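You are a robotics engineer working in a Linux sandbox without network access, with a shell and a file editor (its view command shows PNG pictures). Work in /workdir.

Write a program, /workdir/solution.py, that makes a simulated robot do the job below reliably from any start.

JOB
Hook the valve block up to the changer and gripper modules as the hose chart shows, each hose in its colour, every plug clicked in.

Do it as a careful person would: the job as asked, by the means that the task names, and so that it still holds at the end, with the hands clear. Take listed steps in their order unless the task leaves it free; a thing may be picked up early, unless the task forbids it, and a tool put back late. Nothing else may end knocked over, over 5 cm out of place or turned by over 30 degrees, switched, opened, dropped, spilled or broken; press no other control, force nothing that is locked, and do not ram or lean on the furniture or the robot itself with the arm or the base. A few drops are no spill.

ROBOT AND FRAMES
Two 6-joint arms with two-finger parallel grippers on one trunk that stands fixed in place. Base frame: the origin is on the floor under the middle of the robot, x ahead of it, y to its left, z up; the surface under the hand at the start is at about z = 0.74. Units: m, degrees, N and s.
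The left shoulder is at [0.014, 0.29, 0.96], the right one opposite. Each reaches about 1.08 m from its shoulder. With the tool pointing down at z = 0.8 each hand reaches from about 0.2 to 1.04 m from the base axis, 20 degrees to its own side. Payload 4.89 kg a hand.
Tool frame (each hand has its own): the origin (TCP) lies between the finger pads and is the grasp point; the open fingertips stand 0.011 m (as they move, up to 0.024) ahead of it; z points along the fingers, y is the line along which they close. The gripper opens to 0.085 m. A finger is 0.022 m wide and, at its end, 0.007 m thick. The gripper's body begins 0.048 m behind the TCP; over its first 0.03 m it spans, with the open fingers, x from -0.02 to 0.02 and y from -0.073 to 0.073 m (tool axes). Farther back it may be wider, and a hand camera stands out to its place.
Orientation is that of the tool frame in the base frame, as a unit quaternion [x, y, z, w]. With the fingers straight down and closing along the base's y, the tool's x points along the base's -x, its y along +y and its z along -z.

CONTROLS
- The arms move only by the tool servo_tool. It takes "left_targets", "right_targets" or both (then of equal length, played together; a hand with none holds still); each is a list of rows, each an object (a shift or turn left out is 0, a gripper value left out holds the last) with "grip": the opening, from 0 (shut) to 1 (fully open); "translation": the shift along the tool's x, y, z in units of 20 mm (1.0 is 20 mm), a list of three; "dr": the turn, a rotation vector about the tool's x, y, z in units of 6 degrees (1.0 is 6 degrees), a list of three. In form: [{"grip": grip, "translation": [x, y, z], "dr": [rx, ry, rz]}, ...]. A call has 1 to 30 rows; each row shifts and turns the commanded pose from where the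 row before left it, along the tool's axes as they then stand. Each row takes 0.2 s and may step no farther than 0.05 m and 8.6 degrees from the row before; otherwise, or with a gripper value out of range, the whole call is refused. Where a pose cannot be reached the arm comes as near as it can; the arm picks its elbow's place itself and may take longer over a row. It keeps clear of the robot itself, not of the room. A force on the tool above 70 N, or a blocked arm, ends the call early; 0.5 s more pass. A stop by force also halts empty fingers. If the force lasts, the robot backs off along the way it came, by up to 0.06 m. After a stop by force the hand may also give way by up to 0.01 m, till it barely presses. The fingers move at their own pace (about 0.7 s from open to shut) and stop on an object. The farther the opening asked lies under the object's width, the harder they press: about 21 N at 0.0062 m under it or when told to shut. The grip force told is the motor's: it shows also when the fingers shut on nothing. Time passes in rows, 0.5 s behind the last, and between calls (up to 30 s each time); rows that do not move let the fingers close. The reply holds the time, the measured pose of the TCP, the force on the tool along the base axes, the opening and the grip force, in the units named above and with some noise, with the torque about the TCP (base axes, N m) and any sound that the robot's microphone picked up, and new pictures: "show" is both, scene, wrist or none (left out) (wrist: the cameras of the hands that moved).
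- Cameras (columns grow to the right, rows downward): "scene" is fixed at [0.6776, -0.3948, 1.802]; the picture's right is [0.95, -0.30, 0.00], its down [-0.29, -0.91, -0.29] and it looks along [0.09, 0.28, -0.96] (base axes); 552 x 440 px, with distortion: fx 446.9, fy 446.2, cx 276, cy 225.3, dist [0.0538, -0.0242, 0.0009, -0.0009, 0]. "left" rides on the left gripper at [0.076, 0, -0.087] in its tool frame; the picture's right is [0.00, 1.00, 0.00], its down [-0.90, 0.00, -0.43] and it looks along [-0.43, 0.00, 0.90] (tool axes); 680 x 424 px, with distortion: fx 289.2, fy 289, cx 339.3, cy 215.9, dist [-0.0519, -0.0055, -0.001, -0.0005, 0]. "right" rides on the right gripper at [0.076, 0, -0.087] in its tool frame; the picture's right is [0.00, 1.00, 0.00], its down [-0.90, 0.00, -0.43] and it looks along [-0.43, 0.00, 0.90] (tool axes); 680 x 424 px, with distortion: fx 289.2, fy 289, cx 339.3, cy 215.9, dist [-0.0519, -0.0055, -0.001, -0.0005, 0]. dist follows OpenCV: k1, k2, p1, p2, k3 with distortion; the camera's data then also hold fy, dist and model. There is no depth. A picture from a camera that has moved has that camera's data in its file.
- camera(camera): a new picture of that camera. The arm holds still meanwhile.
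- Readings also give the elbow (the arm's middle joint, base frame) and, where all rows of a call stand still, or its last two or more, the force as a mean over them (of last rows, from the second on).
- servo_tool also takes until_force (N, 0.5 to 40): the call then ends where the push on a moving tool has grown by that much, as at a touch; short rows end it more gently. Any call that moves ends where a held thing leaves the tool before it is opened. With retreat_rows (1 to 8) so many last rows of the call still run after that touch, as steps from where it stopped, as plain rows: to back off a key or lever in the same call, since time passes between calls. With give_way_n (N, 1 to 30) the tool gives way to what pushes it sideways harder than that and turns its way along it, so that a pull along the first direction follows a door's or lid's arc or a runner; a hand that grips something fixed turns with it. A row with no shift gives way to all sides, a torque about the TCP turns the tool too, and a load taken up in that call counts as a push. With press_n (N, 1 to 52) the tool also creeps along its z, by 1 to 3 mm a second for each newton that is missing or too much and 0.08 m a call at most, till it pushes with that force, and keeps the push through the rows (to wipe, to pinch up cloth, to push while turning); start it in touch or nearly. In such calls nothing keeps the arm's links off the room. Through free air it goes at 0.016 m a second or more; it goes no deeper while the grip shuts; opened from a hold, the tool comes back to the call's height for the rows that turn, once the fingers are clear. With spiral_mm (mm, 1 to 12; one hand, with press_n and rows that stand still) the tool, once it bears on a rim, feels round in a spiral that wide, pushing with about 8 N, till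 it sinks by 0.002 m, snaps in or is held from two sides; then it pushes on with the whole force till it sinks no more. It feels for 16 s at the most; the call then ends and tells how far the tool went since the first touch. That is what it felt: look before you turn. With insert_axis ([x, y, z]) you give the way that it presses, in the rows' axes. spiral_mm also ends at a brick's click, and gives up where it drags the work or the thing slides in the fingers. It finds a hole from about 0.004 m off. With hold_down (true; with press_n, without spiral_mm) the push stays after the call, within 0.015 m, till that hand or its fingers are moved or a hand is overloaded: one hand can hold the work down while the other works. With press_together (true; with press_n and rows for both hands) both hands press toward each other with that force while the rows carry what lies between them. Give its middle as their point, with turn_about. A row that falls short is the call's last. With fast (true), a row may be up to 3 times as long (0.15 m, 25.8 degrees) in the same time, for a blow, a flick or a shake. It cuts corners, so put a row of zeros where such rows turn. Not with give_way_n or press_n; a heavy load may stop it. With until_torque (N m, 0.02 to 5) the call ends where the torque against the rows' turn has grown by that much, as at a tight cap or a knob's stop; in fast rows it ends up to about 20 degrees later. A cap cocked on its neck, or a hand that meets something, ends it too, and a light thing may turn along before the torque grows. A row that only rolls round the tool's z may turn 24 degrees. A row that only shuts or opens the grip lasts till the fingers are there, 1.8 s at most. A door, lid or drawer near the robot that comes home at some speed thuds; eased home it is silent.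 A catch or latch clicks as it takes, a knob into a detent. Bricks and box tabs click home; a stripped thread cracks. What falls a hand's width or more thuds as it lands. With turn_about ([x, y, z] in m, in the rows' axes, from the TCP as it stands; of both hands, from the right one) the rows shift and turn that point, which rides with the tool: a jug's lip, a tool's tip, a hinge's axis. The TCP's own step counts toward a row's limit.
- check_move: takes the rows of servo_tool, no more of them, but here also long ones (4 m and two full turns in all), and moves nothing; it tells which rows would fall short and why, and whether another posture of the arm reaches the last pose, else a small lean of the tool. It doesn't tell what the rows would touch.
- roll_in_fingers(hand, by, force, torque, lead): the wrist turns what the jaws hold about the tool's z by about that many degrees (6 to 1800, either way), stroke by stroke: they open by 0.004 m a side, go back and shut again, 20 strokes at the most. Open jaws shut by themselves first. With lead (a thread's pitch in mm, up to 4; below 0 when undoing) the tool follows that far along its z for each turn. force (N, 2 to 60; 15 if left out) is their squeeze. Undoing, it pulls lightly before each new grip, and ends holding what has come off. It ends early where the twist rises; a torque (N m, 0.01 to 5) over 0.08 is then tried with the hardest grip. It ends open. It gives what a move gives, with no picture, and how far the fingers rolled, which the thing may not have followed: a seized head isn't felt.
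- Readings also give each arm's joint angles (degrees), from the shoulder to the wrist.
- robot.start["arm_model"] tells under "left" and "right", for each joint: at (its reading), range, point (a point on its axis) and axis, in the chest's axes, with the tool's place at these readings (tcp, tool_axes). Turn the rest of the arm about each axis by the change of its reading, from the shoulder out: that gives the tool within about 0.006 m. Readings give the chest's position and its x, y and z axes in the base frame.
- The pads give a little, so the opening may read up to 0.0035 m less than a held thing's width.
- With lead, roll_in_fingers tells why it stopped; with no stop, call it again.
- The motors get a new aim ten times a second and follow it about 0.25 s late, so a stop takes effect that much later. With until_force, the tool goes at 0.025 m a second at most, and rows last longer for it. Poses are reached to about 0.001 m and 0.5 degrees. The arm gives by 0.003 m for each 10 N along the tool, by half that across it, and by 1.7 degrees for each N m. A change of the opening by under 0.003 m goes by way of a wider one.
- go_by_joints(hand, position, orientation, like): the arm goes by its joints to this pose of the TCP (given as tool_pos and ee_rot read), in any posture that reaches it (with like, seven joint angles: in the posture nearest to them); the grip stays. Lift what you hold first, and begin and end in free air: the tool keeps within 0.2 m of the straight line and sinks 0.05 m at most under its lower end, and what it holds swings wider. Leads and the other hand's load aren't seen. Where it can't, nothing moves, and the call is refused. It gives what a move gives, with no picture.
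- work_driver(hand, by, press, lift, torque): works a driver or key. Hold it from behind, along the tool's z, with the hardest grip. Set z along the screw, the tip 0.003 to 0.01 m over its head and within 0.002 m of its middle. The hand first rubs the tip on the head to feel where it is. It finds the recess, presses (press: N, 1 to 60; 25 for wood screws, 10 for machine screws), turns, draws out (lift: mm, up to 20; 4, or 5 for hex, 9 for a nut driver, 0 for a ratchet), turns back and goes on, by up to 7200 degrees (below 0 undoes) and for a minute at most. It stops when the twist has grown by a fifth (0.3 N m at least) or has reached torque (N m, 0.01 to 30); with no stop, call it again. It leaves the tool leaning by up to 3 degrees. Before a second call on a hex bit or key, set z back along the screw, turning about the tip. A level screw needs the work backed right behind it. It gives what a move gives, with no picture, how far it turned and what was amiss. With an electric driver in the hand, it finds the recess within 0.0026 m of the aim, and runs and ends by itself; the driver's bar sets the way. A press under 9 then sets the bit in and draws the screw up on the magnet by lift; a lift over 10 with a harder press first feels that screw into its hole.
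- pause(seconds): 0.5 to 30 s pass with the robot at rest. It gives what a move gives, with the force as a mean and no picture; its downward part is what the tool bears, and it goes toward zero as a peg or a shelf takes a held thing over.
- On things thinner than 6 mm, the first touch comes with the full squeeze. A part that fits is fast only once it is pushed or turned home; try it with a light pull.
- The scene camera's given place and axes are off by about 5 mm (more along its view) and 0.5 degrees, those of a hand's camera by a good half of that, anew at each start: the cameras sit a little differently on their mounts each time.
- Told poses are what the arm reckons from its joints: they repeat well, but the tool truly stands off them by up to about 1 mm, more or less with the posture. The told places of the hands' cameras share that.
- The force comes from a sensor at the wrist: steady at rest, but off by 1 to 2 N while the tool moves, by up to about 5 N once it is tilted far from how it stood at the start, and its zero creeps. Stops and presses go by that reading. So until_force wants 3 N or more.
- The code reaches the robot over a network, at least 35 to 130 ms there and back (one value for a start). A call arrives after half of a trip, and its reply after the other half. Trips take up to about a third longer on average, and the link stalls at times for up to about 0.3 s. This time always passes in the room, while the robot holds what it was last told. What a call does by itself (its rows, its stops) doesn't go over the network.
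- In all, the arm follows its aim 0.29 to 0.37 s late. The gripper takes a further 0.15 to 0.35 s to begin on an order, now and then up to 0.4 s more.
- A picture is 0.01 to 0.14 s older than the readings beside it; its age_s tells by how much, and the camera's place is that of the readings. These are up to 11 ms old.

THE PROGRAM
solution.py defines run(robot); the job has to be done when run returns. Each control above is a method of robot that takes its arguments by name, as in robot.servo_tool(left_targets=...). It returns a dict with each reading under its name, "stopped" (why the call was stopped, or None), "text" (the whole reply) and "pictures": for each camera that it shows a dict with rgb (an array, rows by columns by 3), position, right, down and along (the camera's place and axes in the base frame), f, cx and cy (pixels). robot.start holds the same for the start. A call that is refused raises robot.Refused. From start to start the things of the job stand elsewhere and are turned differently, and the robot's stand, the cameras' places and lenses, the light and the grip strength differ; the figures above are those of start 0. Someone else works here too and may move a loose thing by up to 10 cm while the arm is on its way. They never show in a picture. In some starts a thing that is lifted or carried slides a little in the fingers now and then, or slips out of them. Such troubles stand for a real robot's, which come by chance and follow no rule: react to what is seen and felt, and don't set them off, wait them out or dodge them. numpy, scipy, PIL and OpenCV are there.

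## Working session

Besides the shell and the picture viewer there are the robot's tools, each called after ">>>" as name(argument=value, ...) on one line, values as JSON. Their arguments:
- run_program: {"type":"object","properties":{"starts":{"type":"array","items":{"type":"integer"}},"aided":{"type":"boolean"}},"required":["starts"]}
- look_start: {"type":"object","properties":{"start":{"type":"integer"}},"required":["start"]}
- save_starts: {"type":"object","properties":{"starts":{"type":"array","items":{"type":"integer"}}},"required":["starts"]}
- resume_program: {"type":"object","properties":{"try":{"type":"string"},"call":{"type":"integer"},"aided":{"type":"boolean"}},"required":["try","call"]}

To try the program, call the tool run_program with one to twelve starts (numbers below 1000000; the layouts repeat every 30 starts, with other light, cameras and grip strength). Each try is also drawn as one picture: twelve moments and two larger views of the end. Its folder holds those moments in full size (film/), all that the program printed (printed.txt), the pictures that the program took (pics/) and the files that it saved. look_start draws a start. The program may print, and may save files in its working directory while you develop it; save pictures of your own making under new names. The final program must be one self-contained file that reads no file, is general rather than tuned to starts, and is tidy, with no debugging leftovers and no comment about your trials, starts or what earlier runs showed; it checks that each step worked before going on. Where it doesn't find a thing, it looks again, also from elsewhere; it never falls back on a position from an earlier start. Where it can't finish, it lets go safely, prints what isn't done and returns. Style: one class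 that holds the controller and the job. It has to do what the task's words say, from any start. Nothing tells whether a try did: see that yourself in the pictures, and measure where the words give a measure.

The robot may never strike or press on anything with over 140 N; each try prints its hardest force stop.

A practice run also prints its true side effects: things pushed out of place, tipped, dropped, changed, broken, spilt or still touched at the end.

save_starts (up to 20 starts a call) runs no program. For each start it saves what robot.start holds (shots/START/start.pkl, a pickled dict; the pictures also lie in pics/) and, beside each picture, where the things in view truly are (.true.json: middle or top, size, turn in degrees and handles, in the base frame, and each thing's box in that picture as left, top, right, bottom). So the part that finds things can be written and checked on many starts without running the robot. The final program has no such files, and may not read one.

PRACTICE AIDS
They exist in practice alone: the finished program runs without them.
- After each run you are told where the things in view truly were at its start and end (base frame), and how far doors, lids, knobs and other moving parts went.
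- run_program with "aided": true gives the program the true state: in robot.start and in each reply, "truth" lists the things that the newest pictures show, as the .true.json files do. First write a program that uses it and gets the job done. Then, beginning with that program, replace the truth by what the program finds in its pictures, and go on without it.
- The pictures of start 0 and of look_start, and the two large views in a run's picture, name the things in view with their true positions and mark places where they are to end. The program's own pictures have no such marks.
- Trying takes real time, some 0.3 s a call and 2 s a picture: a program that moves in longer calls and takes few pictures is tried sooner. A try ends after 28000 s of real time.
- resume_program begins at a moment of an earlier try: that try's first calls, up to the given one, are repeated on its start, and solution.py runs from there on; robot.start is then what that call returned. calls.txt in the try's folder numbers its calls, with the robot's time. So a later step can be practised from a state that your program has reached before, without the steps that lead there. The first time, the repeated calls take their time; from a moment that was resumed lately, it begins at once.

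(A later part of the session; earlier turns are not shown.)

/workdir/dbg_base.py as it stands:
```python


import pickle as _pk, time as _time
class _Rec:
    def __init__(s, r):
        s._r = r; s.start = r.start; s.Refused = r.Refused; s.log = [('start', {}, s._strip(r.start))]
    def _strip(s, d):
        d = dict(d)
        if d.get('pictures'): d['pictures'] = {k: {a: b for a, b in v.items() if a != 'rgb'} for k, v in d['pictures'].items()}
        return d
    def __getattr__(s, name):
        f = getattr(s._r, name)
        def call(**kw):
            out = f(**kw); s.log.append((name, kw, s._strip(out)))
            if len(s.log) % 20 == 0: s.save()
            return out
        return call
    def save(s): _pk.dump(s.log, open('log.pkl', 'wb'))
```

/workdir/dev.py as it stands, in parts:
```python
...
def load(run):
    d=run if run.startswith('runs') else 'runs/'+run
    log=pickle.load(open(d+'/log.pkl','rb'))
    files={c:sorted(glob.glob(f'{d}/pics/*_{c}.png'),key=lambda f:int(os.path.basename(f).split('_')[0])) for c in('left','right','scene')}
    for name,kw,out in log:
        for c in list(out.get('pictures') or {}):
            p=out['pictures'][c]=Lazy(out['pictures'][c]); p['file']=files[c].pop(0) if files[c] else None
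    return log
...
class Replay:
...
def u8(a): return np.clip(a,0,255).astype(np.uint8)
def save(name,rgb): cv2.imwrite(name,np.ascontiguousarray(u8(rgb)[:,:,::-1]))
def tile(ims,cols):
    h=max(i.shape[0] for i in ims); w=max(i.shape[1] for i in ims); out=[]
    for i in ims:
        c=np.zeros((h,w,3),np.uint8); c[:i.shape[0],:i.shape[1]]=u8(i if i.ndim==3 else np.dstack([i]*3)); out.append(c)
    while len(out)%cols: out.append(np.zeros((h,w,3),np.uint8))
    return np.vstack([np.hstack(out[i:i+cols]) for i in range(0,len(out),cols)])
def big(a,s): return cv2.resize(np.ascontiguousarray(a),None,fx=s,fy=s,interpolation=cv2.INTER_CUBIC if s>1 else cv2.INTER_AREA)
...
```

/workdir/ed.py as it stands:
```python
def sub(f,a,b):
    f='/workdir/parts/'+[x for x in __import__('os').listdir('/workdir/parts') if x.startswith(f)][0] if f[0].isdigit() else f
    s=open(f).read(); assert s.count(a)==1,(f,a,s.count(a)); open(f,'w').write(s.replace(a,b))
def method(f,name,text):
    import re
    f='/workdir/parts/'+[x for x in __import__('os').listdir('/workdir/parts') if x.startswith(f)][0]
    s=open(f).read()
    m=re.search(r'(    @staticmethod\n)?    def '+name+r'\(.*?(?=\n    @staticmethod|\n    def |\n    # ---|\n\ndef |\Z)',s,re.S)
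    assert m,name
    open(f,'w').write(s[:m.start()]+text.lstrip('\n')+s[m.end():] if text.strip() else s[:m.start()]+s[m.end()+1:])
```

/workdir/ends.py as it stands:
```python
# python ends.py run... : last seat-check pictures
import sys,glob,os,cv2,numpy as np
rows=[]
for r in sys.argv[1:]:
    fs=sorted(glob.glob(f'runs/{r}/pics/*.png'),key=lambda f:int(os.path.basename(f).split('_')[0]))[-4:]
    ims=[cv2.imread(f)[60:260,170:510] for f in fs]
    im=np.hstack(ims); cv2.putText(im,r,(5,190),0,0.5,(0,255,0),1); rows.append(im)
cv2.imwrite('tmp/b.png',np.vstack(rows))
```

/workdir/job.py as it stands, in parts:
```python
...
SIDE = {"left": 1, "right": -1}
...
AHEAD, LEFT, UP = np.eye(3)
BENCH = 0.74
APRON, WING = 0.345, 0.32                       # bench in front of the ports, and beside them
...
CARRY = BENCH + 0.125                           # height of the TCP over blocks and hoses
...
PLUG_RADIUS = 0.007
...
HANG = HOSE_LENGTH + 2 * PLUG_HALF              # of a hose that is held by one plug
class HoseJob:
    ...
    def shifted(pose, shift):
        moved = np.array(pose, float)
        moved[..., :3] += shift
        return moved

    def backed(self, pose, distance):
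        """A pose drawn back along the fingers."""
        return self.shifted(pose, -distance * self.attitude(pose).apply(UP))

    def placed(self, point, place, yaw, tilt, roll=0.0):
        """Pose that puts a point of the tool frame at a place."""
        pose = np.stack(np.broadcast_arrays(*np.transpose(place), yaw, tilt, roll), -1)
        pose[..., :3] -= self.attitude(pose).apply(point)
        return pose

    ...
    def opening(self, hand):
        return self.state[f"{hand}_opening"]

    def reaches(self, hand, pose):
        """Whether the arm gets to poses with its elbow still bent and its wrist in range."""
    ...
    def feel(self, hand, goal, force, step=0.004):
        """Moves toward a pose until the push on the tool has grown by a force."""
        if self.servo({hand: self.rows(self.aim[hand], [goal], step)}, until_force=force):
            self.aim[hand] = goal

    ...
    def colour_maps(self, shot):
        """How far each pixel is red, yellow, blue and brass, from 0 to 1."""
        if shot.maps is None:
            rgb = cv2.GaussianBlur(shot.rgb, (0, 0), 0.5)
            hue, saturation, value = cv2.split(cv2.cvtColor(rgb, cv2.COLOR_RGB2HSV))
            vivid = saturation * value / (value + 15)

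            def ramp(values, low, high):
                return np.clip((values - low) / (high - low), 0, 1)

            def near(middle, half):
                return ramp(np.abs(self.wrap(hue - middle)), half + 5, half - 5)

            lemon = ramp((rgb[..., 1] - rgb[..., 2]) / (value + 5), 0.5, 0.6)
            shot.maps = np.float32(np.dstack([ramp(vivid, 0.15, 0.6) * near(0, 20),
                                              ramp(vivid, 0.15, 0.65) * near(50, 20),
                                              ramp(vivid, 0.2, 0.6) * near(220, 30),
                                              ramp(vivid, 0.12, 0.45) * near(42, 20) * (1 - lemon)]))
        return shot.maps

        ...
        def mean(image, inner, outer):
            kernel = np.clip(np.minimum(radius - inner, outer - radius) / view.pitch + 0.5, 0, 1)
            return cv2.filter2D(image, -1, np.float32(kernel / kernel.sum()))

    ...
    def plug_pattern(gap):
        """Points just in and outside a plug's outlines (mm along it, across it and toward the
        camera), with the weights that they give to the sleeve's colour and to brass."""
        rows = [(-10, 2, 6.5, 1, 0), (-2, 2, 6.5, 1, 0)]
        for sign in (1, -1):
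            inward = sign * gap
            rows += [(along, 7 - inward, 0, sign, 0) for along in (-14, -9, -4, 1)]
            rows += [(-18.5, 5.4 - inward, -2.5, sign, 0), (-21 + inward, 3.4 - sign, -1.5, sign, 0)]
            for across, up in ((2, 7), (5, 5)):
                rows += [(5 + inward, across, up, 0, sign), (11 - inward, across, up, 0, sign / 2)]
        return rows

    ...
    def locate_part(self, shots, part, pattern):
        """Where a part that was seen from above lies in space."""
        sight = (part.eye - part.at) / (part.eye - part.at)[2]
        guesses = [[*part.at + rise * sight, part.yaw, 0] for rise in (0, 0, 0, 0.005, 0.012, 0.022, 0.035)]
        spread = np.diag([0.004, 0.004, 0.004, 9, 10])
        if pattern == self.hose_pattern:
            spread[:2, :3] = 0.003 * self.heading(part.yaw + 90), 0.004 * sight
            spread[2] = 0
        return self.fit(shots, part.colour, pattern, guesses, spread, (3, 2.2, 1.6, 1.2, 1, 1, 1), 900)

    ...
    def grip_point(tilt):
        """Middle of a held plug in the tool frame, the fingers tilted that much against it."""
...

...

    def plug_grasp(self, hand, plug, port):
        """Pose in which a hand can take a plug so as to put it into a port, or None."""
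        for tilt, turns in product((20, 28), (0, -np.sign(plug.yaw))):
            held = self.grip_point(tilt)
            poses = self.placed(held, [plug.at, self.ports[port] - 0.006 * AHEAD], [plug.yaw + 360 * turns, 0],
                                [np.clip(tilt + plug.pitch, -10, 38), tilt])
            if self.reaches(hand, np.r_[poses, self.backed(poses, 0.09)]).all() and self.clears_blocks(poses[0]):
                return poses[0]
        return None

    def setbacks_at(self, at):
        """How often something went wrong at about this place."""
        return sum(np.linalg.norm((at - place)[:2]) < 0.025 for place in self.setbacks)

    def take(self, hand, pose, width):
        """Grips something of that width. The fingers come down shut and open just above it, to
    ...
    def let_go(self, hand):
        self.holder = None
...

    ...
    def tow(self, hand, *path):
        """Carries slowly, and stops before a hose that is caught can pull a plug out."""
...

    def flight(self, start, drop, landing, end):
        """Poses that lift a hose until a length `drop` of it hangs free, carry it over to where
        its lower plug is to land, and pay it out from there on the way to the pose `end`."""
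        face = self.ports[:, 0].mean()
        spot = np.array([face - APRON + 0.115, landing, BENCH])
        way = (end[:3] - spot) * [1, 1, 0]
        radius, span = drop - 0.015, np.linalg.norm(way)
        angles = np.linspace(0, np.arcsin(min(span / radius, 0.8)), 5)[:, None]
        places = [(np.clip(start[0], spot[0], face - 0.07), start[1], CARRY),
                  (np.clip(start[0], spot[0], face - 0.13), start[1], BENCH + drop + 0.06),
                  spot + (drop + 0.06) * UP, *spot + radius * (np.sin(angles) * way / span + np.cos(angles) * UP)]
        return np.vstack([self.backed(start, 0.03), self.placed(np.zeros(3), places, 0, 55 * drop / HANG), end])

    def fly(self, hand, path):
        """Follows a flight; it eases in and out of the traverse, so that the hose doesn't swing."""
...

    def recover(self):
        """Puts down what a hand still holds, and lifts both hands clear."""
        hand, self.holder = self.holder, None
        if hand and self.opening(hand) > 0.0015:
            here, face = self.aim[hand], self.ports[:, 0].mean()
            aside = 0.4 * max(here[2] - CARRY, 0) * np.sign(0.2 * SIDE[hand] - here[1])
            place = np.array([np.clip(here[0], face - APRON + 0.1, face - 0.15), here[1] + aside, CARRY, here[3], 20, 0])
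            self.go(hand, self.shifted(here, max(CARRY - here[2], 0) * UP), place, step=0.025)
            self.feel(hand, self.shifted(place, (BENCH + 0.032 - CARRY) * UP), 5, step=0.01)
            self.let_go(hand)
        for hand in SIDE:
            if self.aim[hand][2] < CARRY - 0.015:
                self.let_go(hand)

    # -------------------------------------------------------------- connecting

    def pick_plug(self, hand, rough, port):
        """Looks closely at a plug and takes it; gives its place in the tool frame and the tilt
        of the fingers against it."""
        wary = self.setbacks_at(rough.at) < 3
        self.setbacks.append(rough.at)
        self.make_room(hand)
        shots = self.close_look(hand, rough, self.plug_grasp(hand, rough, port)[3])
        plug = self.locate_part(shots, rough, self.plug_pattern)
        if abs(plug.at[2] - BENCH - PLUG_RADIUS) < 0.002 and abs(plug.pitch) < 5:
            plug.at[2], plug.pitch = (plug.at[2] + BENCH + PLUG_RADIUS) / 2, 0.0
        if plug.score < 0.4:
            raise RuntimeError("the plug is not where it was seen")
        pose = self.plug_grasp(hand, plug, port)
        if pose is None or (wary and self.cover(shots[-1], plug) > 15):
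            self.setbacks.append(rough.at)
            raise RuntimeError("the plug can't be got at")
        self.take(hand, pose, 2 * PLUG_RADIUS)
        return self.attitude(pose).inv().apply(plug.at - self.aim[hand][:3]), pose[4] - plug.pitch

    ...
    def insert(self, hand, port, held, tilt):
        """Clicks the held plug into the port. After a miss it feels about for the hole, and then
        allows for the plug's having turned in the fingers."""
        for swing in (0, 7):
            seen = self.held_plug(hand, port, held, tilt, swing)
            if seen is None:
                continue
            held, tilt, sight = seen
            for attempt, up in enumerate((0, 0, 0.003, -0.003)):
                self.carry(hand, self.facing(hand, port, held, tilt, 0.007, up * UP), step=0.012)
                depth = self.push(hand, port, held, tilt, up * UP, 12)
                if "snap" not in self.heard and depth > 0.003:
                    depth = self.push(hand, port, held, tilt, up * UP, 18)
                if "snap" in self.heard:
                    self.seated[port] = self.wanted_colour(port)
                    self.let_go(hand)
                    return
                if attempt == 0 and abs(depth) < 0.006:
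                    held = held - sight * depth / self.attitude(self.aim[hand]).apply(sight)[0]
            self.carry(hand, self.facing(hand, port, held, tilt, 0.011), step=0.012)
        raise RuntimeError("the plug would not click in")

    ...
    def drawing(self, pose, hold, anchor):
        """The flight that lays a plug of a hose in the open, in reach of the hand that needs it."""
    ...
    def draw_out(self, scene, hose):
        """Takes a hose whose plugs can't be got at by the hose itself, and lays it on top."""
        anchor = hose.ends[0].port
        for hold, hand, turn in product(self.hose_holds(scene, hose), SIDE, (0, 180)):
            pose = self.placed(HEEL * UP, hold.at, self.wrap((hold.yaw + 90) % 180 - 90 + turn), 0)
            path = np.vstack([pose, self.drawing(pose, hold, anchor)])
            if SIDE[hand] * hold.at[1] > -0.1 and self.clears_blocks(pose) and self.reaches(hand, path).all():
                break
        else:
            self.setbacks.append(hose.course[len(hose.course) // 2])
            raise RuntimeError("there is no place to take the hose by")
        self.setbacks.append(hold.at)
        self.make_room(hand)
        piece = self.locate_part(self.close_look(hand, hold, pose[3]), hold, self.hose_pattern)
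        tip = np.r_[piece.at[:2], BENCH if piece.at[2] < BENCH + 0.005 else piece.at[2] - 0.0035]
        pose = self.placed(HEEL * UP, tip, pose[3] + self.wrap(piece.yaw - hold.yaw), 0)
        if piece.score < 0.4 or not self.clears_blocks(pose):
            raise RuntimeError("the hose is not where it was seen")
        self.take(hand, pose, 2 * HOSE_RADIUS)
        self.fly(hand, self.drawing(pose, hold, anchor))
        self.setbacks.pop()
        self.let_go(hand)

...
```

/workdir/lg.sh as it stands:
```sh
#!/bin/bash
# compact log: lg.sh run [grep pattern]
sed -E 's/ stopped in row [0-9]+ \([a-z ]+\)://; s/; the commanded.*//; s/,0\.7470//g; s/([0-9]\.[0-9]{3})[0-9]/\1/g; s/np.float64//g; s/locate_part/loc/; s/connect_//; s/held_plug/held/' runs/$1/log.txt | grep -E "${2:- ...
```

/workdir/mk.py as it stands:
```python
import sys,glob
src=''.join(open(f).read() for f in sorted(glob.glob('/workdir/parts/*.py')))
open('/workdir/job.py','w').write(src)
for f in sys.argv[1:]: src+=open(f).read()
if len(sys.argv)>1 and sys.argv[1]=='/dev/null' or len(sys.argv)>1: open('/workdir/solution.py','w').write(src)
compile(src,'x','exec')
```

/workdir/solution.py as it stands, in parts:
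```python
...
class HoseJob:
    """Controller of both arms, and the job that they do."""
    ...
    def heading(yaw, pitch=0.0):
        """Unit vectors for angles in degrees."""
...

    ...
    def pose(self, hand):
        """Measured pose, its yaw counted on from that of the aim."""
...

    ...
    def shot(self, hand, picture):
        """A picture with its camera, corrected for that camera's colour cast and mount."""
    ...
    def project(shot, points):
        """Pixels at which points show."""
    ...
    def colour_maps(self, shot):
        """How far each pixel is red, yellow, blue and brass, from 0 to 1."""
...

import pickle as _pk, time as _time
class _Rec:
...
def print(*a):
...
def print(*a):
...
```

View /workdir/tmp/b.png

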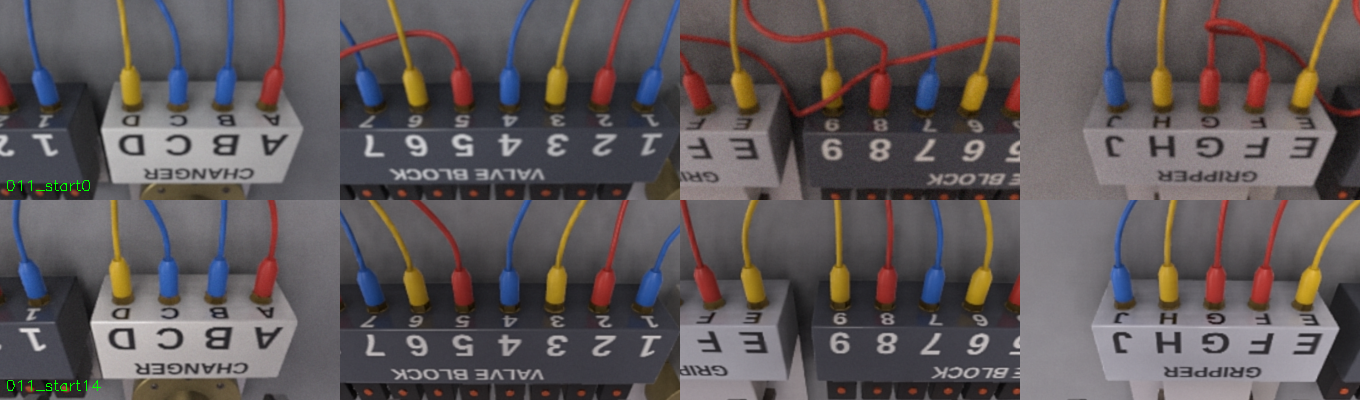

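```bash
cd /workdir; cat > t_loc.py <<'E'
# collect close looks of runs (replay with the run's own code)
import sys
from dev import *
out=[]
for run in sys.argv[1:]:
    g={}; src=open(f'runs/{run}/solution.py').read(); exec(src[:src.index('import pickle as _pk')],g); J=g['HoseJob']
    f=J.locate_part
    def lp(s,shots,part,pattern):
        o=f(s,shots,part,pattern)
        if pattern==s.plug_pattern: out.append(dict(run=run,i=s.robot.i,shots=[Record(**{**vars(x),'maps':None,'rgb':np.float16(x.rgb)}) for x in shots],rough=part,fit=Record(**{**vars(o),'at':o.at.copy()})))
        return o
    J.locate_part=lp
    h=J.held_plug
    def hp(s,hand,port,held,tilt,swing):
        o=h(s,hand,port,held,tilt,swing); x=s.shot(hand,s.state['pictures'][hand]); x.rgb=np.float16(x.rgb)
        out[-1].setdefault('held',[]).append((x,s.pose(hand),held,tilt,o)); return o
    J.held_plug=hp
    p=J.push
    def pp(s,*a):
        o=p(s,*a); out[-1].setdefault('push',[]).append((round(a[4][2]*1000),round(o*1000,1))); return o
    J.push=pp
    try: J(Replay(run)).run()
    except Done: pass
pickle.dump(out,open('tmp/locs_%s.pkl'%sys.argv[1],'wb')); print(len(out))
E
python t_loc.py 011_start0 & python t_loc.py 011_start14; wait
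cat > t_loc2.py <<'E'
from dev import *
L=sum([pickle.load(open(f,'rb')) for f in sorted(glob.glob('tmp/locs_*.pkl'))],[])
class R: start=pickle.load(open('shots/0/start.pkl','rb'))
j=HoseJob(R); ims=[]
for d in L:
    if d['fit'].colour!=1: continue
    p=d['fit']; print(d['run'],d['i'],p.at,round(p.pitch,1),d.get('push'),[np.round((h[4][0]-h[2])*1000,1) for h in d.get('held',[])])
    if len(ims)<16:
      for s in d['shots']:
        s.rgb=np.float32(s.rgb); c=j.project(s,p.at); x,y=np.int32(c)-36
        im=u8(big(s.rgb[y:y+72,x:x+72],4)); m=j.colour_maps(s)[y:y+72,x:x+72]
        mm=u8(big(np.dstack([m[...,3],m[...,1],m[...,1]*0])*255,4))
        for a in (-21,-14,5,11,21):
            q=(j.project(s,p.at+a/1000*j.heading(p.yaw,p.pitch))-[x,y]+0.5)*4
            for I in (im,mm): cv2.circle(I,np.int32(q).tolist(),2,(0,0,255),-1)
        ims+=[im,mm]
save('tmp/a.png',tile(ims,4))
E
python t_loc2.py
```

```text
18
Trouble: the plug can't be got at.
20
011_start0 62 [ 0.7427 -0.3373  0.7474] 6.4 [(0, np.float64(1.8)), (0, np.float64(-0.6)), (3, np.float64(6.3)), (3, np.float64(9.2))] [array([-0.5, -0. , -0.3])]
011_start0 86 [ 0.7222 -0.1563  0.7479] -1.3 [(0, np.float64(4.1)), (0, np.float64(14.0))] [array([0.5, 0. , 0.4])]
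011_start0 220 [0.8594 0.1718 0.7464] 1.9 [(0, np.float64(7.1)), (0, np.float64(11.6))] [array([-0.4, -0. , -0.3])]
011_start0 240 [ 0.6952 -0.0162  0.7508] 3.7 [(0, np.float64(6.5)), (0, np.float64(10.1))] [array([-0.2, -0. , -0.1])]
011_start0 332 [0.9529 0.3931 0.7471] 5.4 [(0, np.float64(1.7)), (0, np.float64(-0.2)), (3, np.float64(6.0)), (3, np.float64(14.1))] [array([-1.1,  0. , -0.8])]
011_start0 356 [ 0.62   -0.0383  0.7478] 4.0 [(0, np.float64(5.2)), (0, np.float64(9.0))] [array([-0.2,  0. , -0.1])]
011_start14 102 [ 0.8255 -0.4077  0.7478] 6.2 [(0, np.float64(1.1)), (0, np.float64(-0.1)), (3, np.float64(5.0)), (3, np.float64(9.6))] [array([-0., -0., -0.])]
011_start14 126 [ 0.6738 -0.0926  0.7503] 10.1 [(0, np.float64(0.6)), (0, np.float64(0.3)), (3, np.float64(7.3)), (3, np.float64(9.8))] [array([-0.7,  0. , -0.5])]
011_start14 184 [0.761  0.1221 0.7477] 4.0 [(0, np.float64(6.9)), (0, np.float64(10.1))] [array([-0.5,  0. , -0.4])]
011_start14 204 [ 0.6767 -0.1558  0.7491] 10.2 [(0, np.float64(7.9)), (0, np.float64(9.9))] [array([-0.,  0., -0.])]
011_start14 332 [0.8227 0.2979 0.7468] 4.4 [(0, np.float64(5.3)), (0, np.float64(9.4))] [array([ 1.1, -0. ,  0.8])]
011_start14 353 [ 0.6935 -0.1049  0.7498] -25.0 [(0, np.float64(1.5)), (0, np.float64(0.2)), (3, np.float64(-0.0)), (-3, np.float64(5.2)), (-3, np.float64(9.0))] [array([ 2.3, -0. ,  1.7])]
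```

View /workdir/tmp/a.png

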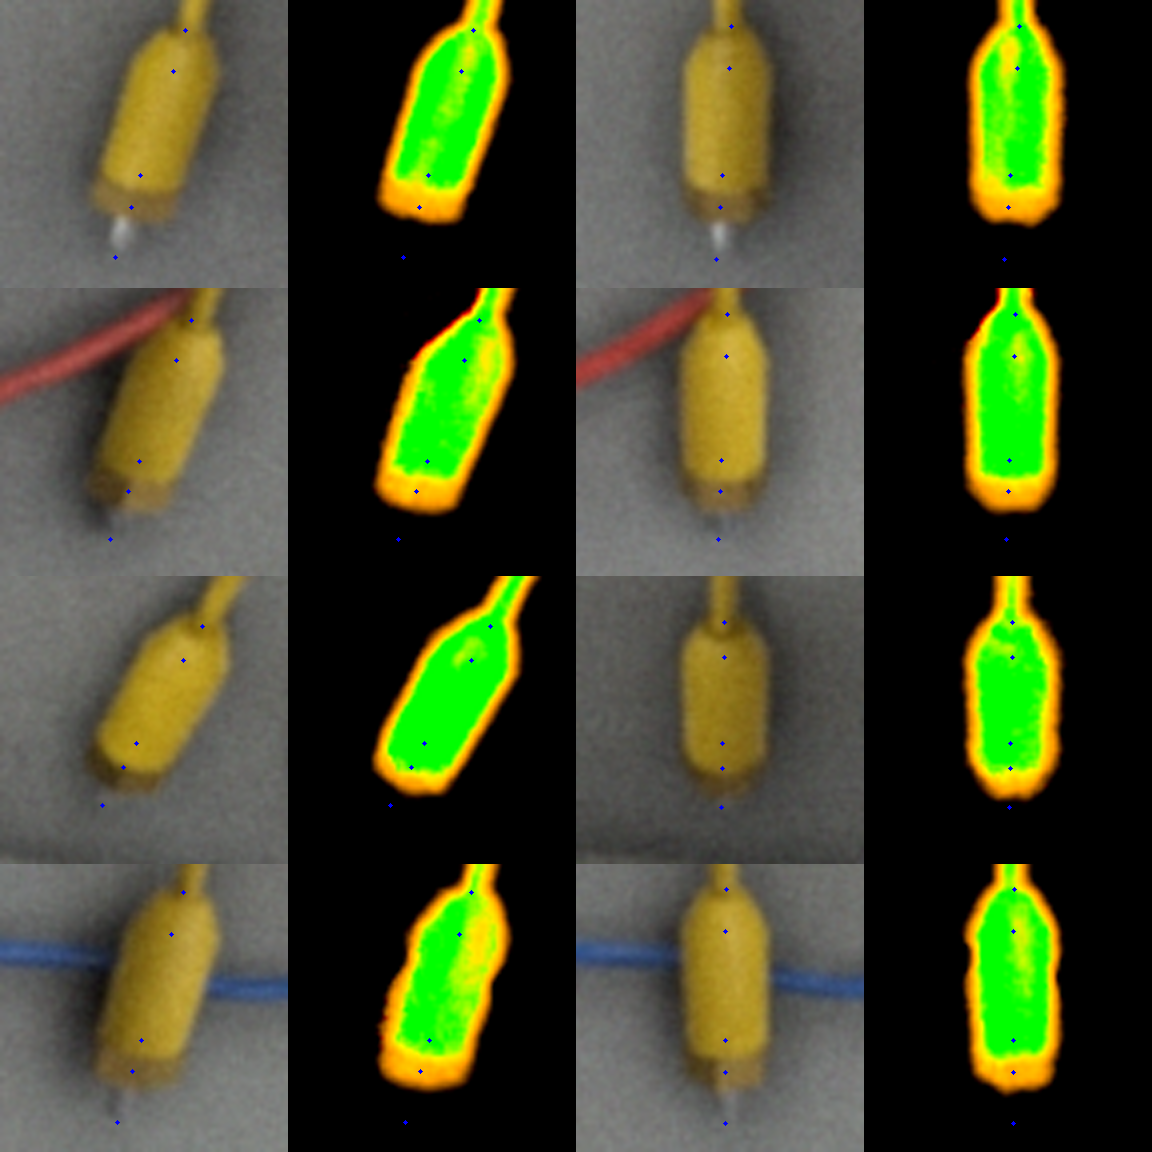

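```bash
cd /workdir; cat > t_loc3.py <<'E'
from dev import *
L=sum([pickle.load(open(f,'rb')) for f in sorted(glob.glob('tmp/locs_*.pkl'))],[])
class R: start=pickle.load(open('shots/0/start.pkl','rb'))
src=open('job.py').read()
def variant(name,*subs):
    s=src
    for a,b in subs: assert a in s,a; s=s.replace(a,b)
    g={}; exec(s,g); j=g['HoseJob'](R); res={0:[],1:[],2:[]}; oth=[]
    for d in L:
        shots=[Record(**{**vars(x),'rgb':np.float32(x.rgb),'maps':None}) for x in d['shots']]
        flat=abs(d['rough'].yaw)<45
        if not flat and d['fit'].colour!=1: continue
        p=j.locate_part(shots,d['rough'],j.plug_pattern)
        if flat: res[p.colour].append((p.pitch,(p.at[2]-0.747)*1000,p.score))
        else: oth.append(round(float(p.pitch)))
    print(name,*[f"{'RYB'[c]} p {np.mean(v,0)[0]:.1f}±{np.std(v,0)[0]:.1f} z {np.mean(v,0)[1]:.1f}±{np.std(v,0)[1]:.1f} s{np.mean(v,0)[2]:.2f};" for c,v in res.items()],oth)
variant('base')
variant('ramp',('ramp(vivid, 0.15, 0.65) * near(50, 20)','ramp(vivid, 0.2, 0.8) * near(50, 20)'))
variant('gap',('(3, 2.2, 1.6, 1.2, 1, 1, 1)','(3, 2.2, 1.6, 1.5, 1.5, 1.5, 1.5)'))
variant('lemon',('ramp(vivid, 0.15, 0.65) * near(50, 20)','ramp(vivid, 0.15, 0.65) * near(50, 20) * (0.5+0.5*lemon)'))
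variant('open',('ramp(vivid, 0.12, 0.45) * near(42, 20) * (1 - lemon)','cv2.morphologyEx(np.float32(ramp(vivid, 0.12, 0.45) * near(42, 20) * (1 - lemon)),cv2.MORPH_OPEN,np.ones((3,3)))'))
variant('ramp+gap',('ramp(vivid, 0.15, 0.65) * near(50, 20)','ramp(vivid, 0.2, 0.8) * near(50, 20)'),('(3, 2.2, 1.6, 1.2, 1, 1, 1)','(3, 2.2, 1.6, 1.5, 1.5, 1.5, 1.5)'))
variant('ring12',('(11 - inward, across, up, 0, sign / 2)','(11.7 - inward, across, up, 0, sign / 2)'))
variant('nofront',('(11 - inward, across, up, 0, sign / 2)','(11 - inward, across, up, 0, 0)'))
E
python t_loc3.py
```

```text
base R p -0.4±5.3 z 0.3±1.3 s0.84; Y p 4.7±1.8 z 0.2±0.4 s0.77; B p -1.0±1.1 z -0.6±0.2 s0.85; [-1, 1, 3, 10, 11, -23]
ramp R p -0.4±5.3 z 0.3±1.3 s0.84; Y p 6.2±2.9 z 0.1±0.5 s0.67; B p -1.0±1.1 z -0.6±0.2 s0.85; [-1, 4, 9, 12, 11, -25]
gap R p -3.1±5.0 z -0.3±1.2 s0.94; Y p 3.2±2.6 z -0.2±0.6 s0.90; B p -2.2±1.2 z -0.8±0.3 s0.95; [-5, 2, 5, 8, 11, -25]
lemon R p -0.4±5.3 z 0.3±1.3 s0.84; Y p 8.4±4.7 z -0.4±1.0 s0.62; B p -1.0±1.1 z -0.6±0.2 s0.85; [-5, 6, 20, 16, 15, -24]
open R p -1.3±5.3 z 0.2±1.3 s0.83; Y p 6.2±2.3 z 0.5±0.6 s0.77; B p -1.2±1.0 z -0.5±0.3 s0.84; [1, 3, 11, 10, 11, -24]
ramp+gap R p -3.1±5.0 z -0.3±1.2 s0.94; Y p 3.6±2.3 z -0.4±0.5 s0.79; B p -2.2±1.2 z -0.8±0.3 s0.95; [-5, 2, 12, 14, 12, -26]
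ring12 R p -3.1±5.0 z -0.1±1.4 s0.83; Y p 1.0±3.1 z -0.5±0.6 s0.78; B p -2.2±1.2 z -0.8±0.2 s0.82; [-8, 0, 6, 7, 11, -25]
nofront R p -0.3±5.0 z 0.3±1.2 s0.85; Y p -1.3±4.1 z -0.7±0.6 s0.78; B p 0.6±0.7 z -0.3±0.2 s0.88; [-10, -1, -2, 6, 9, -25]
```

```bash
cd /workdir; python - <<'E'
from ed import *
method('60','plug_grasp','''
    def plug_grasp(self, hand, plug, port):
        """Pose in which a hand can take a plug so as to put it into a port, or None. Where the
        wrist can't turn far enough, the fingers stand a little askew and turn the plug."""
        yaws = np.array([plug.yaw, plug.yaw - np.copysign(360, plug.yaw)])
        yaws = np.ravel(yaws - np.sign(yaws) * (np.abs(yaws) > 120) * [[0], [7], [14]])
        for tilt in (20, 28):
            held = self.grip_point(tilt)
            poses = np.vstack([self.placed(held, plug.at, yaws, np.clip(tilt + plug.pitch, -10, 38)),
                               self.placed(held, self.ports[port] - 0.006 * AHEAD, 0, tilt)])
            usable = self.reaches(hand, poses) & self.reaches(hand, self.backed(poses, 0.09))
            for pose in filter(self.clears_blocks, poses[:-1][usable[:-1] & usable[-1]]):
                return pose
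        return None
''')
method('60','flight','''
    def flight(self, start, drop, landing, end):
        """Poses that lift a hose until a length `drop` of it hangs free, carry it over to where
        its lower plug is to land, and pay it out along the bench's front on the way to `end`."""
        face = self.ports[:, 0].mean()
        front = face - APRON + 0.115
        places = [(np.clip(start[0], front, face - 0.07), start[1], CARRY),
                  (np.clip(start[0], front, face - 0.13), start[1], BENCH + drop + 0.06),
                  (front, landing, BENCH + drop + 0.06)]
        places += [(front, landing + way * (end[1] - landing), BENCH + rise * drop)
                   for way, rise in ((0, 0.97), (0.4, 0.92), (0.75, 0.75), (1, 0.45))]
        return np.vstack([self.backed(start, 0.03), self.placed(np.zeros(3), places, 0, 55 * drop / HANG), end])
''')
method('60','recover','''
    def recover(self):
        """Puts down what a hand still holds, and lifts both hands clear."""
        hand, self.holder = self.holder, None
        if hand and self.opening(hand) > 0.0015:
            (x, y, z, yaw, _, _), face = self.aim[hand], self.ports[:, 0].mean()
            x = np.clip(x, face - APRON + 0.1, face - 0.15)
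            y += 0.4 * max(z - CARRY, 0) * np.sign(0.2 * SIDE[hand] - y)
            for goal in (self.shifted(self.aim[hand], max(CARRY - z, 0) * UP), np.r_[x, y, CARRY, yaw, 20, 0]):
                self.feel(hand, goal, 6, step=0.025)
            self.feel(hand, np.r_[self.aim[hand][:2], BENCH + 0.032, yaw, 20, 0], 6, step=0.01)
            self.let_go(hand)
        for hand in SIDE:
            if self.aim[hand][2] < CARRY - 0.015:
                self.let_go(hand)
''')
sub('60','if abs(plug.at[2] - BENCH - PLUG_RADIUS) < 0.002 and abs(plug.pitch) < 5:','if plug.at[2] < BENCH + PLUG_RADIUS + 0.0012 and abs(plug.pitch) < 8:')
sub('60','enumerate((0, 0, 0.003, -0.003))','enumerate((0, 0.003, -0.003, 0))')
sub('60','if attempt == 0 and abs(depth) < 0.006:','if attempt == 0 and 0.002 < abs(depth) < 0.006:')
sub('65','''        self.fly(hand, self.drawing(pose, hold, anchor))
''','''        path = self.drawing(pose, hold, anchor)
        for stop in (path[0], path[:2].mean(axis=0), *path[1:]):
            self.tow(hand, stop)
''')
E
python mk.py dbg_base.py dbg_run.py; python t_plan.py | head -12
```

```text
0 mid -0.04 survey 2.8
   8G R r -1 [ 0.85 -0.12] 0.0 0.9s;   H9 Y r 1 [ 0.74 -0.34] 0.0 0.5s;   J7 B r 1 [ 0.8  -0.25] 0.0 0.3s
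   5F R r -1 [0.85 0.08] 0.06 0.2s;   E6 Y r 1 [0.86 0.17] 0.11 0.2s;   A2 R l -1 [0.78 0.15] 0.0 0.1s
   D3 Y l -1 [0.95 0.39] 0.0 0.1s;   B1 B l -1 [ 0.81 -0.04] 0.19 0.1s;   4C B r -1 [ 0.9  -0.44] 0.3 0.0s
2 mid 0.02 survey 2.8
   2A R l 1 [0.8  0.16] 0.0 1.1s;   G8 R r 1 [0.84 0.08] 0.05 0.5s;   D3 Y l -1 [0.75 0.23] 0.0 0.4s
   C4 B l -1 [0.84 0.03] 0.0 0.3s;   B1 B l -1 [ 0.78 -0.16] 0.11 0.2s;   F5 R r 1 [ 0.84 -0.18] 0.0 0.1s
   H9 Y r 1 [ 0.81 -0.3 ] 0.0 0.1s;   7J B r -1 [ 0.75 -0.31] 0.0 0.1s;   6E Y l 1 [0.94 0.44] 0.59 0.0s
5 mid 0.02 survey 2.6
   G8 R r 1 [0.83 0.16] 0.1 0.9s;   D3 Y l -1 [0.8  0.29] 0.0 0.5s;   B1 B l -1 [ 0.84 -0.16] 0.11 0.3s
   H9 Y r 1 [ 0.87 -0.32] 0.0 0.2s;   2A R l 1 [0.82 0.07] 0.17 0.2s;   C4 B l -1 [0.84 0.03] 0.0 0.1s
   5F R r -1 [ 0.83 -0.07] 0.03 0.1s;   J7 B r 1 [ 0.9  -0.43] 0.0 0.1s;   6E Y l 1 [0.74 0.34] 0.34 0.0s
```

>>> run_program(starts=[31,32,33,34])

```text
start 31: the program ran to its end; ended at 1263 s after 418 calls; force stops 0; side effects: none; picture: runs/012_start31/film.png
truly, at the start (base frame, m): blue hose middle [0.674, 0.009, 0.745]; blue plug middle [0.804, 0.028, 0.747], turned -89.0 degrees; blue plug middle [0.803, -0.014, 0.747], turned -94.0 degrees; red hose middle [0.706, 0.16, 0.744]; red plug middle [0.833, 0.184, 0.747], turned -92.0 degrees; red plug middle [0.837, 0.143, 0.747], turned -91.0 degrees; yellow hose middle [0.836, 0.376, 0.743]; yellow plug middle [0.951, 0.439, 0.747], turned -71.0 degrees; yellow plug middle [0.966, 0.397, 0.747], turned -71.0 degrees; blue hose middle [0.833, -0.411, 0.743]; blue plug middle [0.963, -0.385, 0.747], turned -88.0 degrees; blue plug middle [0.964, -0.429, 0.747], turned -88.0 degrees; red hose middle [0.721, 0.027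, 0.745]; red plug middle [0.844, 0.066, 0.747], turned -85.0 degrees; red plug middle [0.856, 0.023, 0.747], turned -84.0 degrees; yellow hose middle [0.717, 0.212, 0.744]
truly, at the end (base frame, m): blue hose middle [0.774, 0.152, 0.76]; blue plug middle [0.894, 0.254, 0.78], turned -90.0 degrees; blue plug middle [0.894, 0.05, 0.78], turned -90.0 degrees; red hose middle [0.775, 0.224, 0.759]; red plug middle [0.894, 0.324, 0.78], turned -90.0 degrees; red plug middle [0.894, 0.12, 0.78], turned -90.0 degrees; yellow hose middle [0.768, 0.154, 0.761]; yellow plug middle [0.894, 0.219, 0.78], turned -90.0 degrees; yellow plug middle [0.894, 0.085, 0.78], turned -90.0 degrees; blue hose middle [0.785, -0.187, 0.768]; blue plug middle [0.894, -0.055, 0.78], turned -90.0 degrees; blue plug middle [0.894, -0.33, 0.78], turned -90.0 degrees; red hose middle [0.779, -0.144, 0.767]; red plug middle [0.893, -0.09, 0.78], turned -90.0 degrees; red plug middle [0.893, -0.259, 0.78], turned -92.0 degrees; yellow hose middle [0.782, -0.092, 0.779]
18 seated; draws 1 | something is in the fingers' way. the plug can't be got at.

start 32: the program ran to its end; ended at 1177 s after 391 calls; force stops 0; side effects: none; picture: runs/012_start32/film.png
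truly, at the start (base frame, m): blue hose middle [0.708, -0.001, 0.743]; blue plug middle [0.836, 0.026, 0.747], turned -87.0 degrees; blue plug middle [0.838, -0.018, 0.747], turned -87.0 degrees; red hose middle [0.684, 0.208, 0.745]; red plug middle [0.816, 0.199, 0.747], turned -99.0 degrees; red plug middle [0.804, 0.155, 0.747], turned -103.0 degrees; yellow hose middle [0.807, 0.413, 0.743]; yellow plug middle [0.935, 0.441, 0.747], turned -87.0 degrees; yellow plug middle [0.937, 0.397, 0.747], turned -87.0 degrees; blue hose middle [0.619, -0.322, 0.743]; blue plug middle [0.75, -0.312, 0.747], turned -96.0 degrees; blue plug middle [0.746, -0.356, 0.747], turned -96.0 degrees; red hose middle [0.709, 0.108, 0.743]; red plug middle [0.84, 0.119, 0.747], turned -95.0 degrees; red plug middle [0.837, 0.075, 0.747], turned -95.0 degrees; yellow hose middle [0.621, 0.228, 0.743]
truly, at the end (base frame, m): blue hose middle [0.769, 0.224, 0.758]; blue plug middle [0.894, 0.29, 0.78], turned -90.0 degrees; blue plug middle [0.894, 0.155, 0.78], turned -90.0 degrees; red hose middle [0.771, -0.176, 0.76]; red plug middle [0.894, -0.09, 0.78], turned -90.0 degrees; red plug middle [0.894, -0.26, 0.78], turned -90.0 degrees; yellow hose middle [0.769, 0.16, 0.759]; yellow plug middle [0.894, 0.219, 0.78], turned -90.0 degrees; yellow plug middle [0.894, 0.085, 0.78], turned -90.0 degrees; blue hose middle [0.783, 0.145, 0.767]; blue plug middle [0.894, 0.05, 0.78], turned -90.0 degrees; blue plug middle [0.894, 0.254, 0.78], turned -90.0 degrees; red hose middle [0.775, 0.228, 0.765]; red plug middle [0.893, 0.324, 0.779], turned -90.0 degrees; red plug middle [0.893, 0.12, 0.78], turned -92.0 degrees; yellow hose middle [0.77, -0.211, 0.762]
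18 seated; draws 1 | the hose's other end is not in sight.

start 33: the program ran to its end; ended at 1333 s after 450 calls; force stops 0; side effects: none; picture: runs/012_start33/film.png
truly, at the start (base frame, m): blue hose middle [0.717, -0.015, 0.743]; blue plug middle [0.844, 0.013, 0.747], turned -79.0 degrees; blue plug middle [0.849, -0.032, 0.747], turned -91.0 degrees; red hose middle [0.685, 0.19, 0.743]; red plug middle [0.816, 0.201, 0.747], turned -95.0 degrees; red plug middle [0.812, 0.157, 0.747], turned -95.0 degrees; yellow hose middle [0.797, 0.431, 0.743]; yellow plug middle [0.928, 0.423, 0.747], turned -103.0 degrees; yellow plug middle [0.918, 0.38, 0.747], turned -103.0 degrees; blue hose middle [0.664, -0.4, 0.743]; blue plug middle [0.769, -0.32, 0.747], turned -62.0 degrees; blue plug middle [0.789, -0.359, 0.747], turned -62.0 degrees; red hose middle [0.672, 0.06, 0.743]; red plug middle [0.793, 0.11, 0.747], turned -73.0 degrees; red plug middle [0.803, 0.068, 0.747], turned -76.0 degrees; yellow hose middle [0.609, 0.254, 0.743]
truly, at the end (base frame, m): blue hose middle [0.857, 0.102, 0.772]; blue plug middle [0.893, 0.254, 0.78], turned -88.0 degrees; blue plug middle [0.894, 0.05, 0.78], turned 89.0 degrees; red hose middle [0.774, 0.223, 0.759]; red plug middle [0.894, 0.324, 0.78], turned -90.0 degrees; red plug middle [0.894, 0.12, 0.78], turned -90.0 degrees; yellow hose middle [0.784, -0.104, 0.762]; yellow plug middle [0.893, -0.19, 0.779], turned -90.0 degrees; yellow plug middle [0.894, -0.02, 0.78], turned -90.0 degrees; blue hose middle [0.784, -0.193, 0.763]; blue plug middle [0.894, -0.055, 0.78], turned -90.0 degrees; blue plug middle [0.894, -0.33, 0.78], turned -90.0 degrees; red hose middle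 [0.771, -0.174, 0.757]; red plug middle [0.893, -0.09, 0.779], turned -91.0 degrees; red plug middle [0.894, -0.26, 0.78], turned -90.0 degrees; yellow hose middle [0.781, 0.154, 0.765]
18 seated; draws 2 | the plug can't be got at. the plug can't be got at. the plug can't be got at. the plug can't be got at. the plug can't be got at. the hose's other end is not in sight.

start 34: the program ran to its end; ended at 1158 s after 394 calls; force stops 0; side effects: none; picture: runs/012_start34/film.png
truly, at the start (base frame, m): blue hose middle [0.678, 0.152, 0.745]; blue plug middle [0.806, 0.119, 0.747], turned -106.0 degrees; blue plug middle [0.786, 0.078, 0.747], turned -116.0 degrees; red hose middle [0.678, 0.247, 0.743]; red plug middle [0.802, 0.292, 0.747], turned -80.0 degrees; red plug middle [0.81, 0.249, 0.747], turned -80.0 degrees; yellow hose middle [0.687, 0.54, 0.743]; yellow plug middle [0.814, 0.504, 0.747], turned -115.0 degrees; yellow plug middle [0.795, 0.464, 0.747], turned -115.0 degrees; blue hose middle [0.696, -0.29, 0.743]; blue plug middle [0.821, -0.248, 0.747], turned -81.0 degrees; blue plug middle [0.828, -0.292, 0.747], turned -81.0 degrees; red hose middle [0.716, 0.165, 0.744]; red plug middle [0.838, 0.21, 0.747], turned -83.0 degrees; red plug middle [0.85, 0.166, 0.747], turned -80.0 degrees; yellow hose middle [0.628, 0.415, 0.743]
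truly, at the end (base frame, m): blue hose middle [0.769, 0.328, 0.759]; blue plug middle [0.894, 0.389, 0.78], turned -90.0 degrees; blue plug middle [0.894, 0.255, 0.78], turned -90.0 degrees; red hose middle [0.779, -0.005, 0.761]; red plug middle [0.894, 0.115, 0.78], turned -90.0 degrees; red plug middle [0.894, -0.125, 0.78], turned -90.0 degrees; yellow hose middle [0.768, 0.261, 0.762]; yellow plug middle [0.894, 0.319, 0.78], turned -90.0 degrees; yellow plug middle [0.894, 0.185, 0.78], turned -90.0 degrees; blue hose middle [0.784, -0.093, 0.764]; blue plug middle [0.894, 0.045, 0.78], turned -90.0 degrees; blue plug middle [0.894, -0.23, 0.78], turned -90.0 degrees; red hose middle [0.774, 0.321, 0.765]; red plug middle [0.894, 0.22, 0.78], turned 90.0 degrees; red plug middle [0.894, 0.424, 0.78], turned 90.0 degrees; yellow hose middle [0.771, -0.005, 0.757]
18 seated; draws 0 | a move ended early: stopped in row 2 (rig
```

```bash
cd /workdir; cat > tr.sh <<'E'
#!/bin/bash
# troubles with context
for r in "$@"; do echo "== $r"; bash lg.sh $r | sed -E 's/ \| held \[[^]]*\] tilt 20 was 20//; s/ F \[[^]]*\]//; s/push //g; s/survey scene//g; s/take short 0.00[0-9] op/op/' | grep -E -B1 -A1 "Trouble|draw_out|heard|reseat|unseen" | cut -c1-330; echo "misses: $(grep -cE 'push -?0.00[012]' runs/$r/log.txt)"; done
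E
bash tr.sh 012_start31 012_start32 012_start33 012_start34; python ends.py 012_start31 012_start32 012_start33 012_start34
```

```text
== 012_start31
[170] first right R(0.807,-0.098 y-77 s0.75) F 1 | loc R(0.807,-0.098,0.747 y-78 p-2 s0.86)
Trouble: something is in the fingers' way. | (9,21222,c17.1)
[181] first right R(0.835,-0.088 y-62 s0.86) 5 -1 | loc R(0.834,-0.089,0.748 y-65 p2 s0.85) | op 0.014 | 0.002  | 0.000  | 0.000  | 0.001  | held [0.003,-0.0,0.002] tilt 40 was 20 | 0.002  | -0.000  | -0.001  | 0.002 snap | (9,2,c26.3)
--
[307] first left Y(0.826,0.300 y-97 s0.56) 6 1 | loc Y(0.828,0.298,0.744 y-88 p3 s0.41) | cover 46
Trouble: the plug can't be got at. | (5,112,c16.8)
[312] first left Y(0.947,0.438 y18 s0.70) D -1 | loc Y(0.950,0.439,0.746 y21 p5 s0.85) | op 0.014 | 0.008  | 0.010 snap | (4,1112,c0.2) | (5,1112,c1.5) | (4,1112,c6.3)
[337] second left Y(0.636,-0.023 y-94 s0.81) 3 from D | loc Y(0.637,-0.023,0.745 y-93 p1 s0.70) | op 0.014 | 0.008  | 0.010 snap | (7,111,cinf)
[353] draw_out H[Y(0.825,0.299 y-101 s0.55) cinf] | loc Y(0.765,0.127,0.740 y74 p1 s0.98) | op 0.003 | (2,2,c22.0)
[375] first left Y(0.733,0.239 y135 s0.78) 6 1 | loc Y(0.734,0.238,0.749 y137 p-30 s0.74) | op 0.014 | 0.009  | 0.011 snap | (1,2,c25.1)
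misses: 8
== 012_start32
[239] first left R(0.837,0.075 y-3 s0.89) 2 1 | loc R(0.837,0.075,0.746 y-4 p-1 s0.88) | op 0.014 | 0.007  | 0.009 snap | (3,11,cinf) | (2,1,cinf) | (3,1,cinf)
Trouble: the hose's other end is not in sight. | check_seats missing ACD34 | (2,1,cinf) | (4,1,cinf) | (2,1,cinf)
[276] draw_out H[R(0.918,0.102,0.744 y0 s0.00) cinf] | loc R(0.575,0.138,0.750 y166 p-22 s0.84) | op 0.002 | (4,2,c25.8)
[297] second left R(0.672,0.260 y63 s0.91) A from 2 | loc R(0.689,0.263,0.746 y60 p1 s0.90) | op 0.014 | 0.006  | 0.010 snap | (5,22,c24.4)
misses: 1
== 012_start33
[117] second left Y(0.638,-0.041 y110 s0.67) 3 from D | loc Y(0.641,-0.039,0.759 y98 p24 s0.58)
Trouble: the plug can't be got at. | (13,122,c15.1)
[121] second left Y(0.638,-0.041 y110 s0.66) 3 from D | loc Y(0.641,-0.039,0.759 y96 p24 s0.59)
Trouble: the plug can't be got at. | (13,22,c16.1)
[125] second left Y(0.638,-0.041 y110 s0.68) 3 from D | loc Y(0.641,-0.039,0.760 y98 p25 s0.60)
Trouble: the plug can't be got at. | (13,22,c16.1)
[129] second left Y(0.637,-0.041 y112 s0.67) 3 from D | loc Y(0.641,-0.039,0.760 y96 p28 s0.60)
Trouble: the plug can't be got at. | (13,122,c14.9)
[133] second left Y(0.637,-0.042 y114 s0.69) 3 from D | loc Y(0.641,-0.039,0.760 y98 p25 s0.60)
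Trouble: the plug can't be got at. | (13,22,c16.0)
[137] draw_out H[Y(0.917,0.237,0.744 y0 s0.00),Y(0.638,-0.040 y112 s0.67) c16] | loc Y(0.650,0.038,0.777 y-97 p8 s0.97) | op 0.003 | (13,22,c19.7)
[158] second left Y(0.609,0.087 y-154 s0.80) 3 from D | loc Y(0.610,0.086,0.748 y-156 p9 s0.66) | op 0.014 | 0.002  | -0.000  | 0.000  | -0.000  | held [0.002,-0.0,0.001] tilt 33 was 20 | 0.004  | 0.006 snap | (12,222222,c18.1)
--
[221] first left B(0.844,0.012 y2 s0.86) C -1 | loc B(0.844,0.013,0.747 y4 p-1 s0.84) | op 0.014 | 0.010  | 0.012 snap | (7,21,c17.2) | (5,11,cinf) | (10,1121,c17.7)
Trouble: the hose's other end is not in sight. | check_seats missing B14567EFJ | (7,21,c17.1) | (5,11,cinf) | (8,1121,c17.7)
[258] draw_out H[B(0.917,0.265,0.744 y0 s0.00) cinf] | loc B(0.585,0.236,0.753 y-170 p-13 s0.88) | op 0.003 | (8,122,c16.5)
[279] second left B(0.698,0.187 y121 s0.88) 4 from C | loc B(0.698,0.186,0.747 y121 p-1 s0.79) | op 0.014 | 0.009  | 0.011 snap | (9,21222,c18.1)
misses: 4
== 012_start34
[170] second right R(0.709,-0.136 y-73 s0.65) F from 5 | loc R(0.711,-0.137,0.747 y-65 p10 s0.71) | op 0.013
Trouble: a move ended early: the force on the tool changed by as much as was asked | (10,22,c17.9)
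[186] second right R(0.704,-0.123 y-74 s0.79) F from 5 | loc R(0.704,-0.125,0.745 y-75 p-3 s0.79) | op 0.014 | 0.007  | 0.009 snap | (10,22222,c16.2)
misses: 6
```

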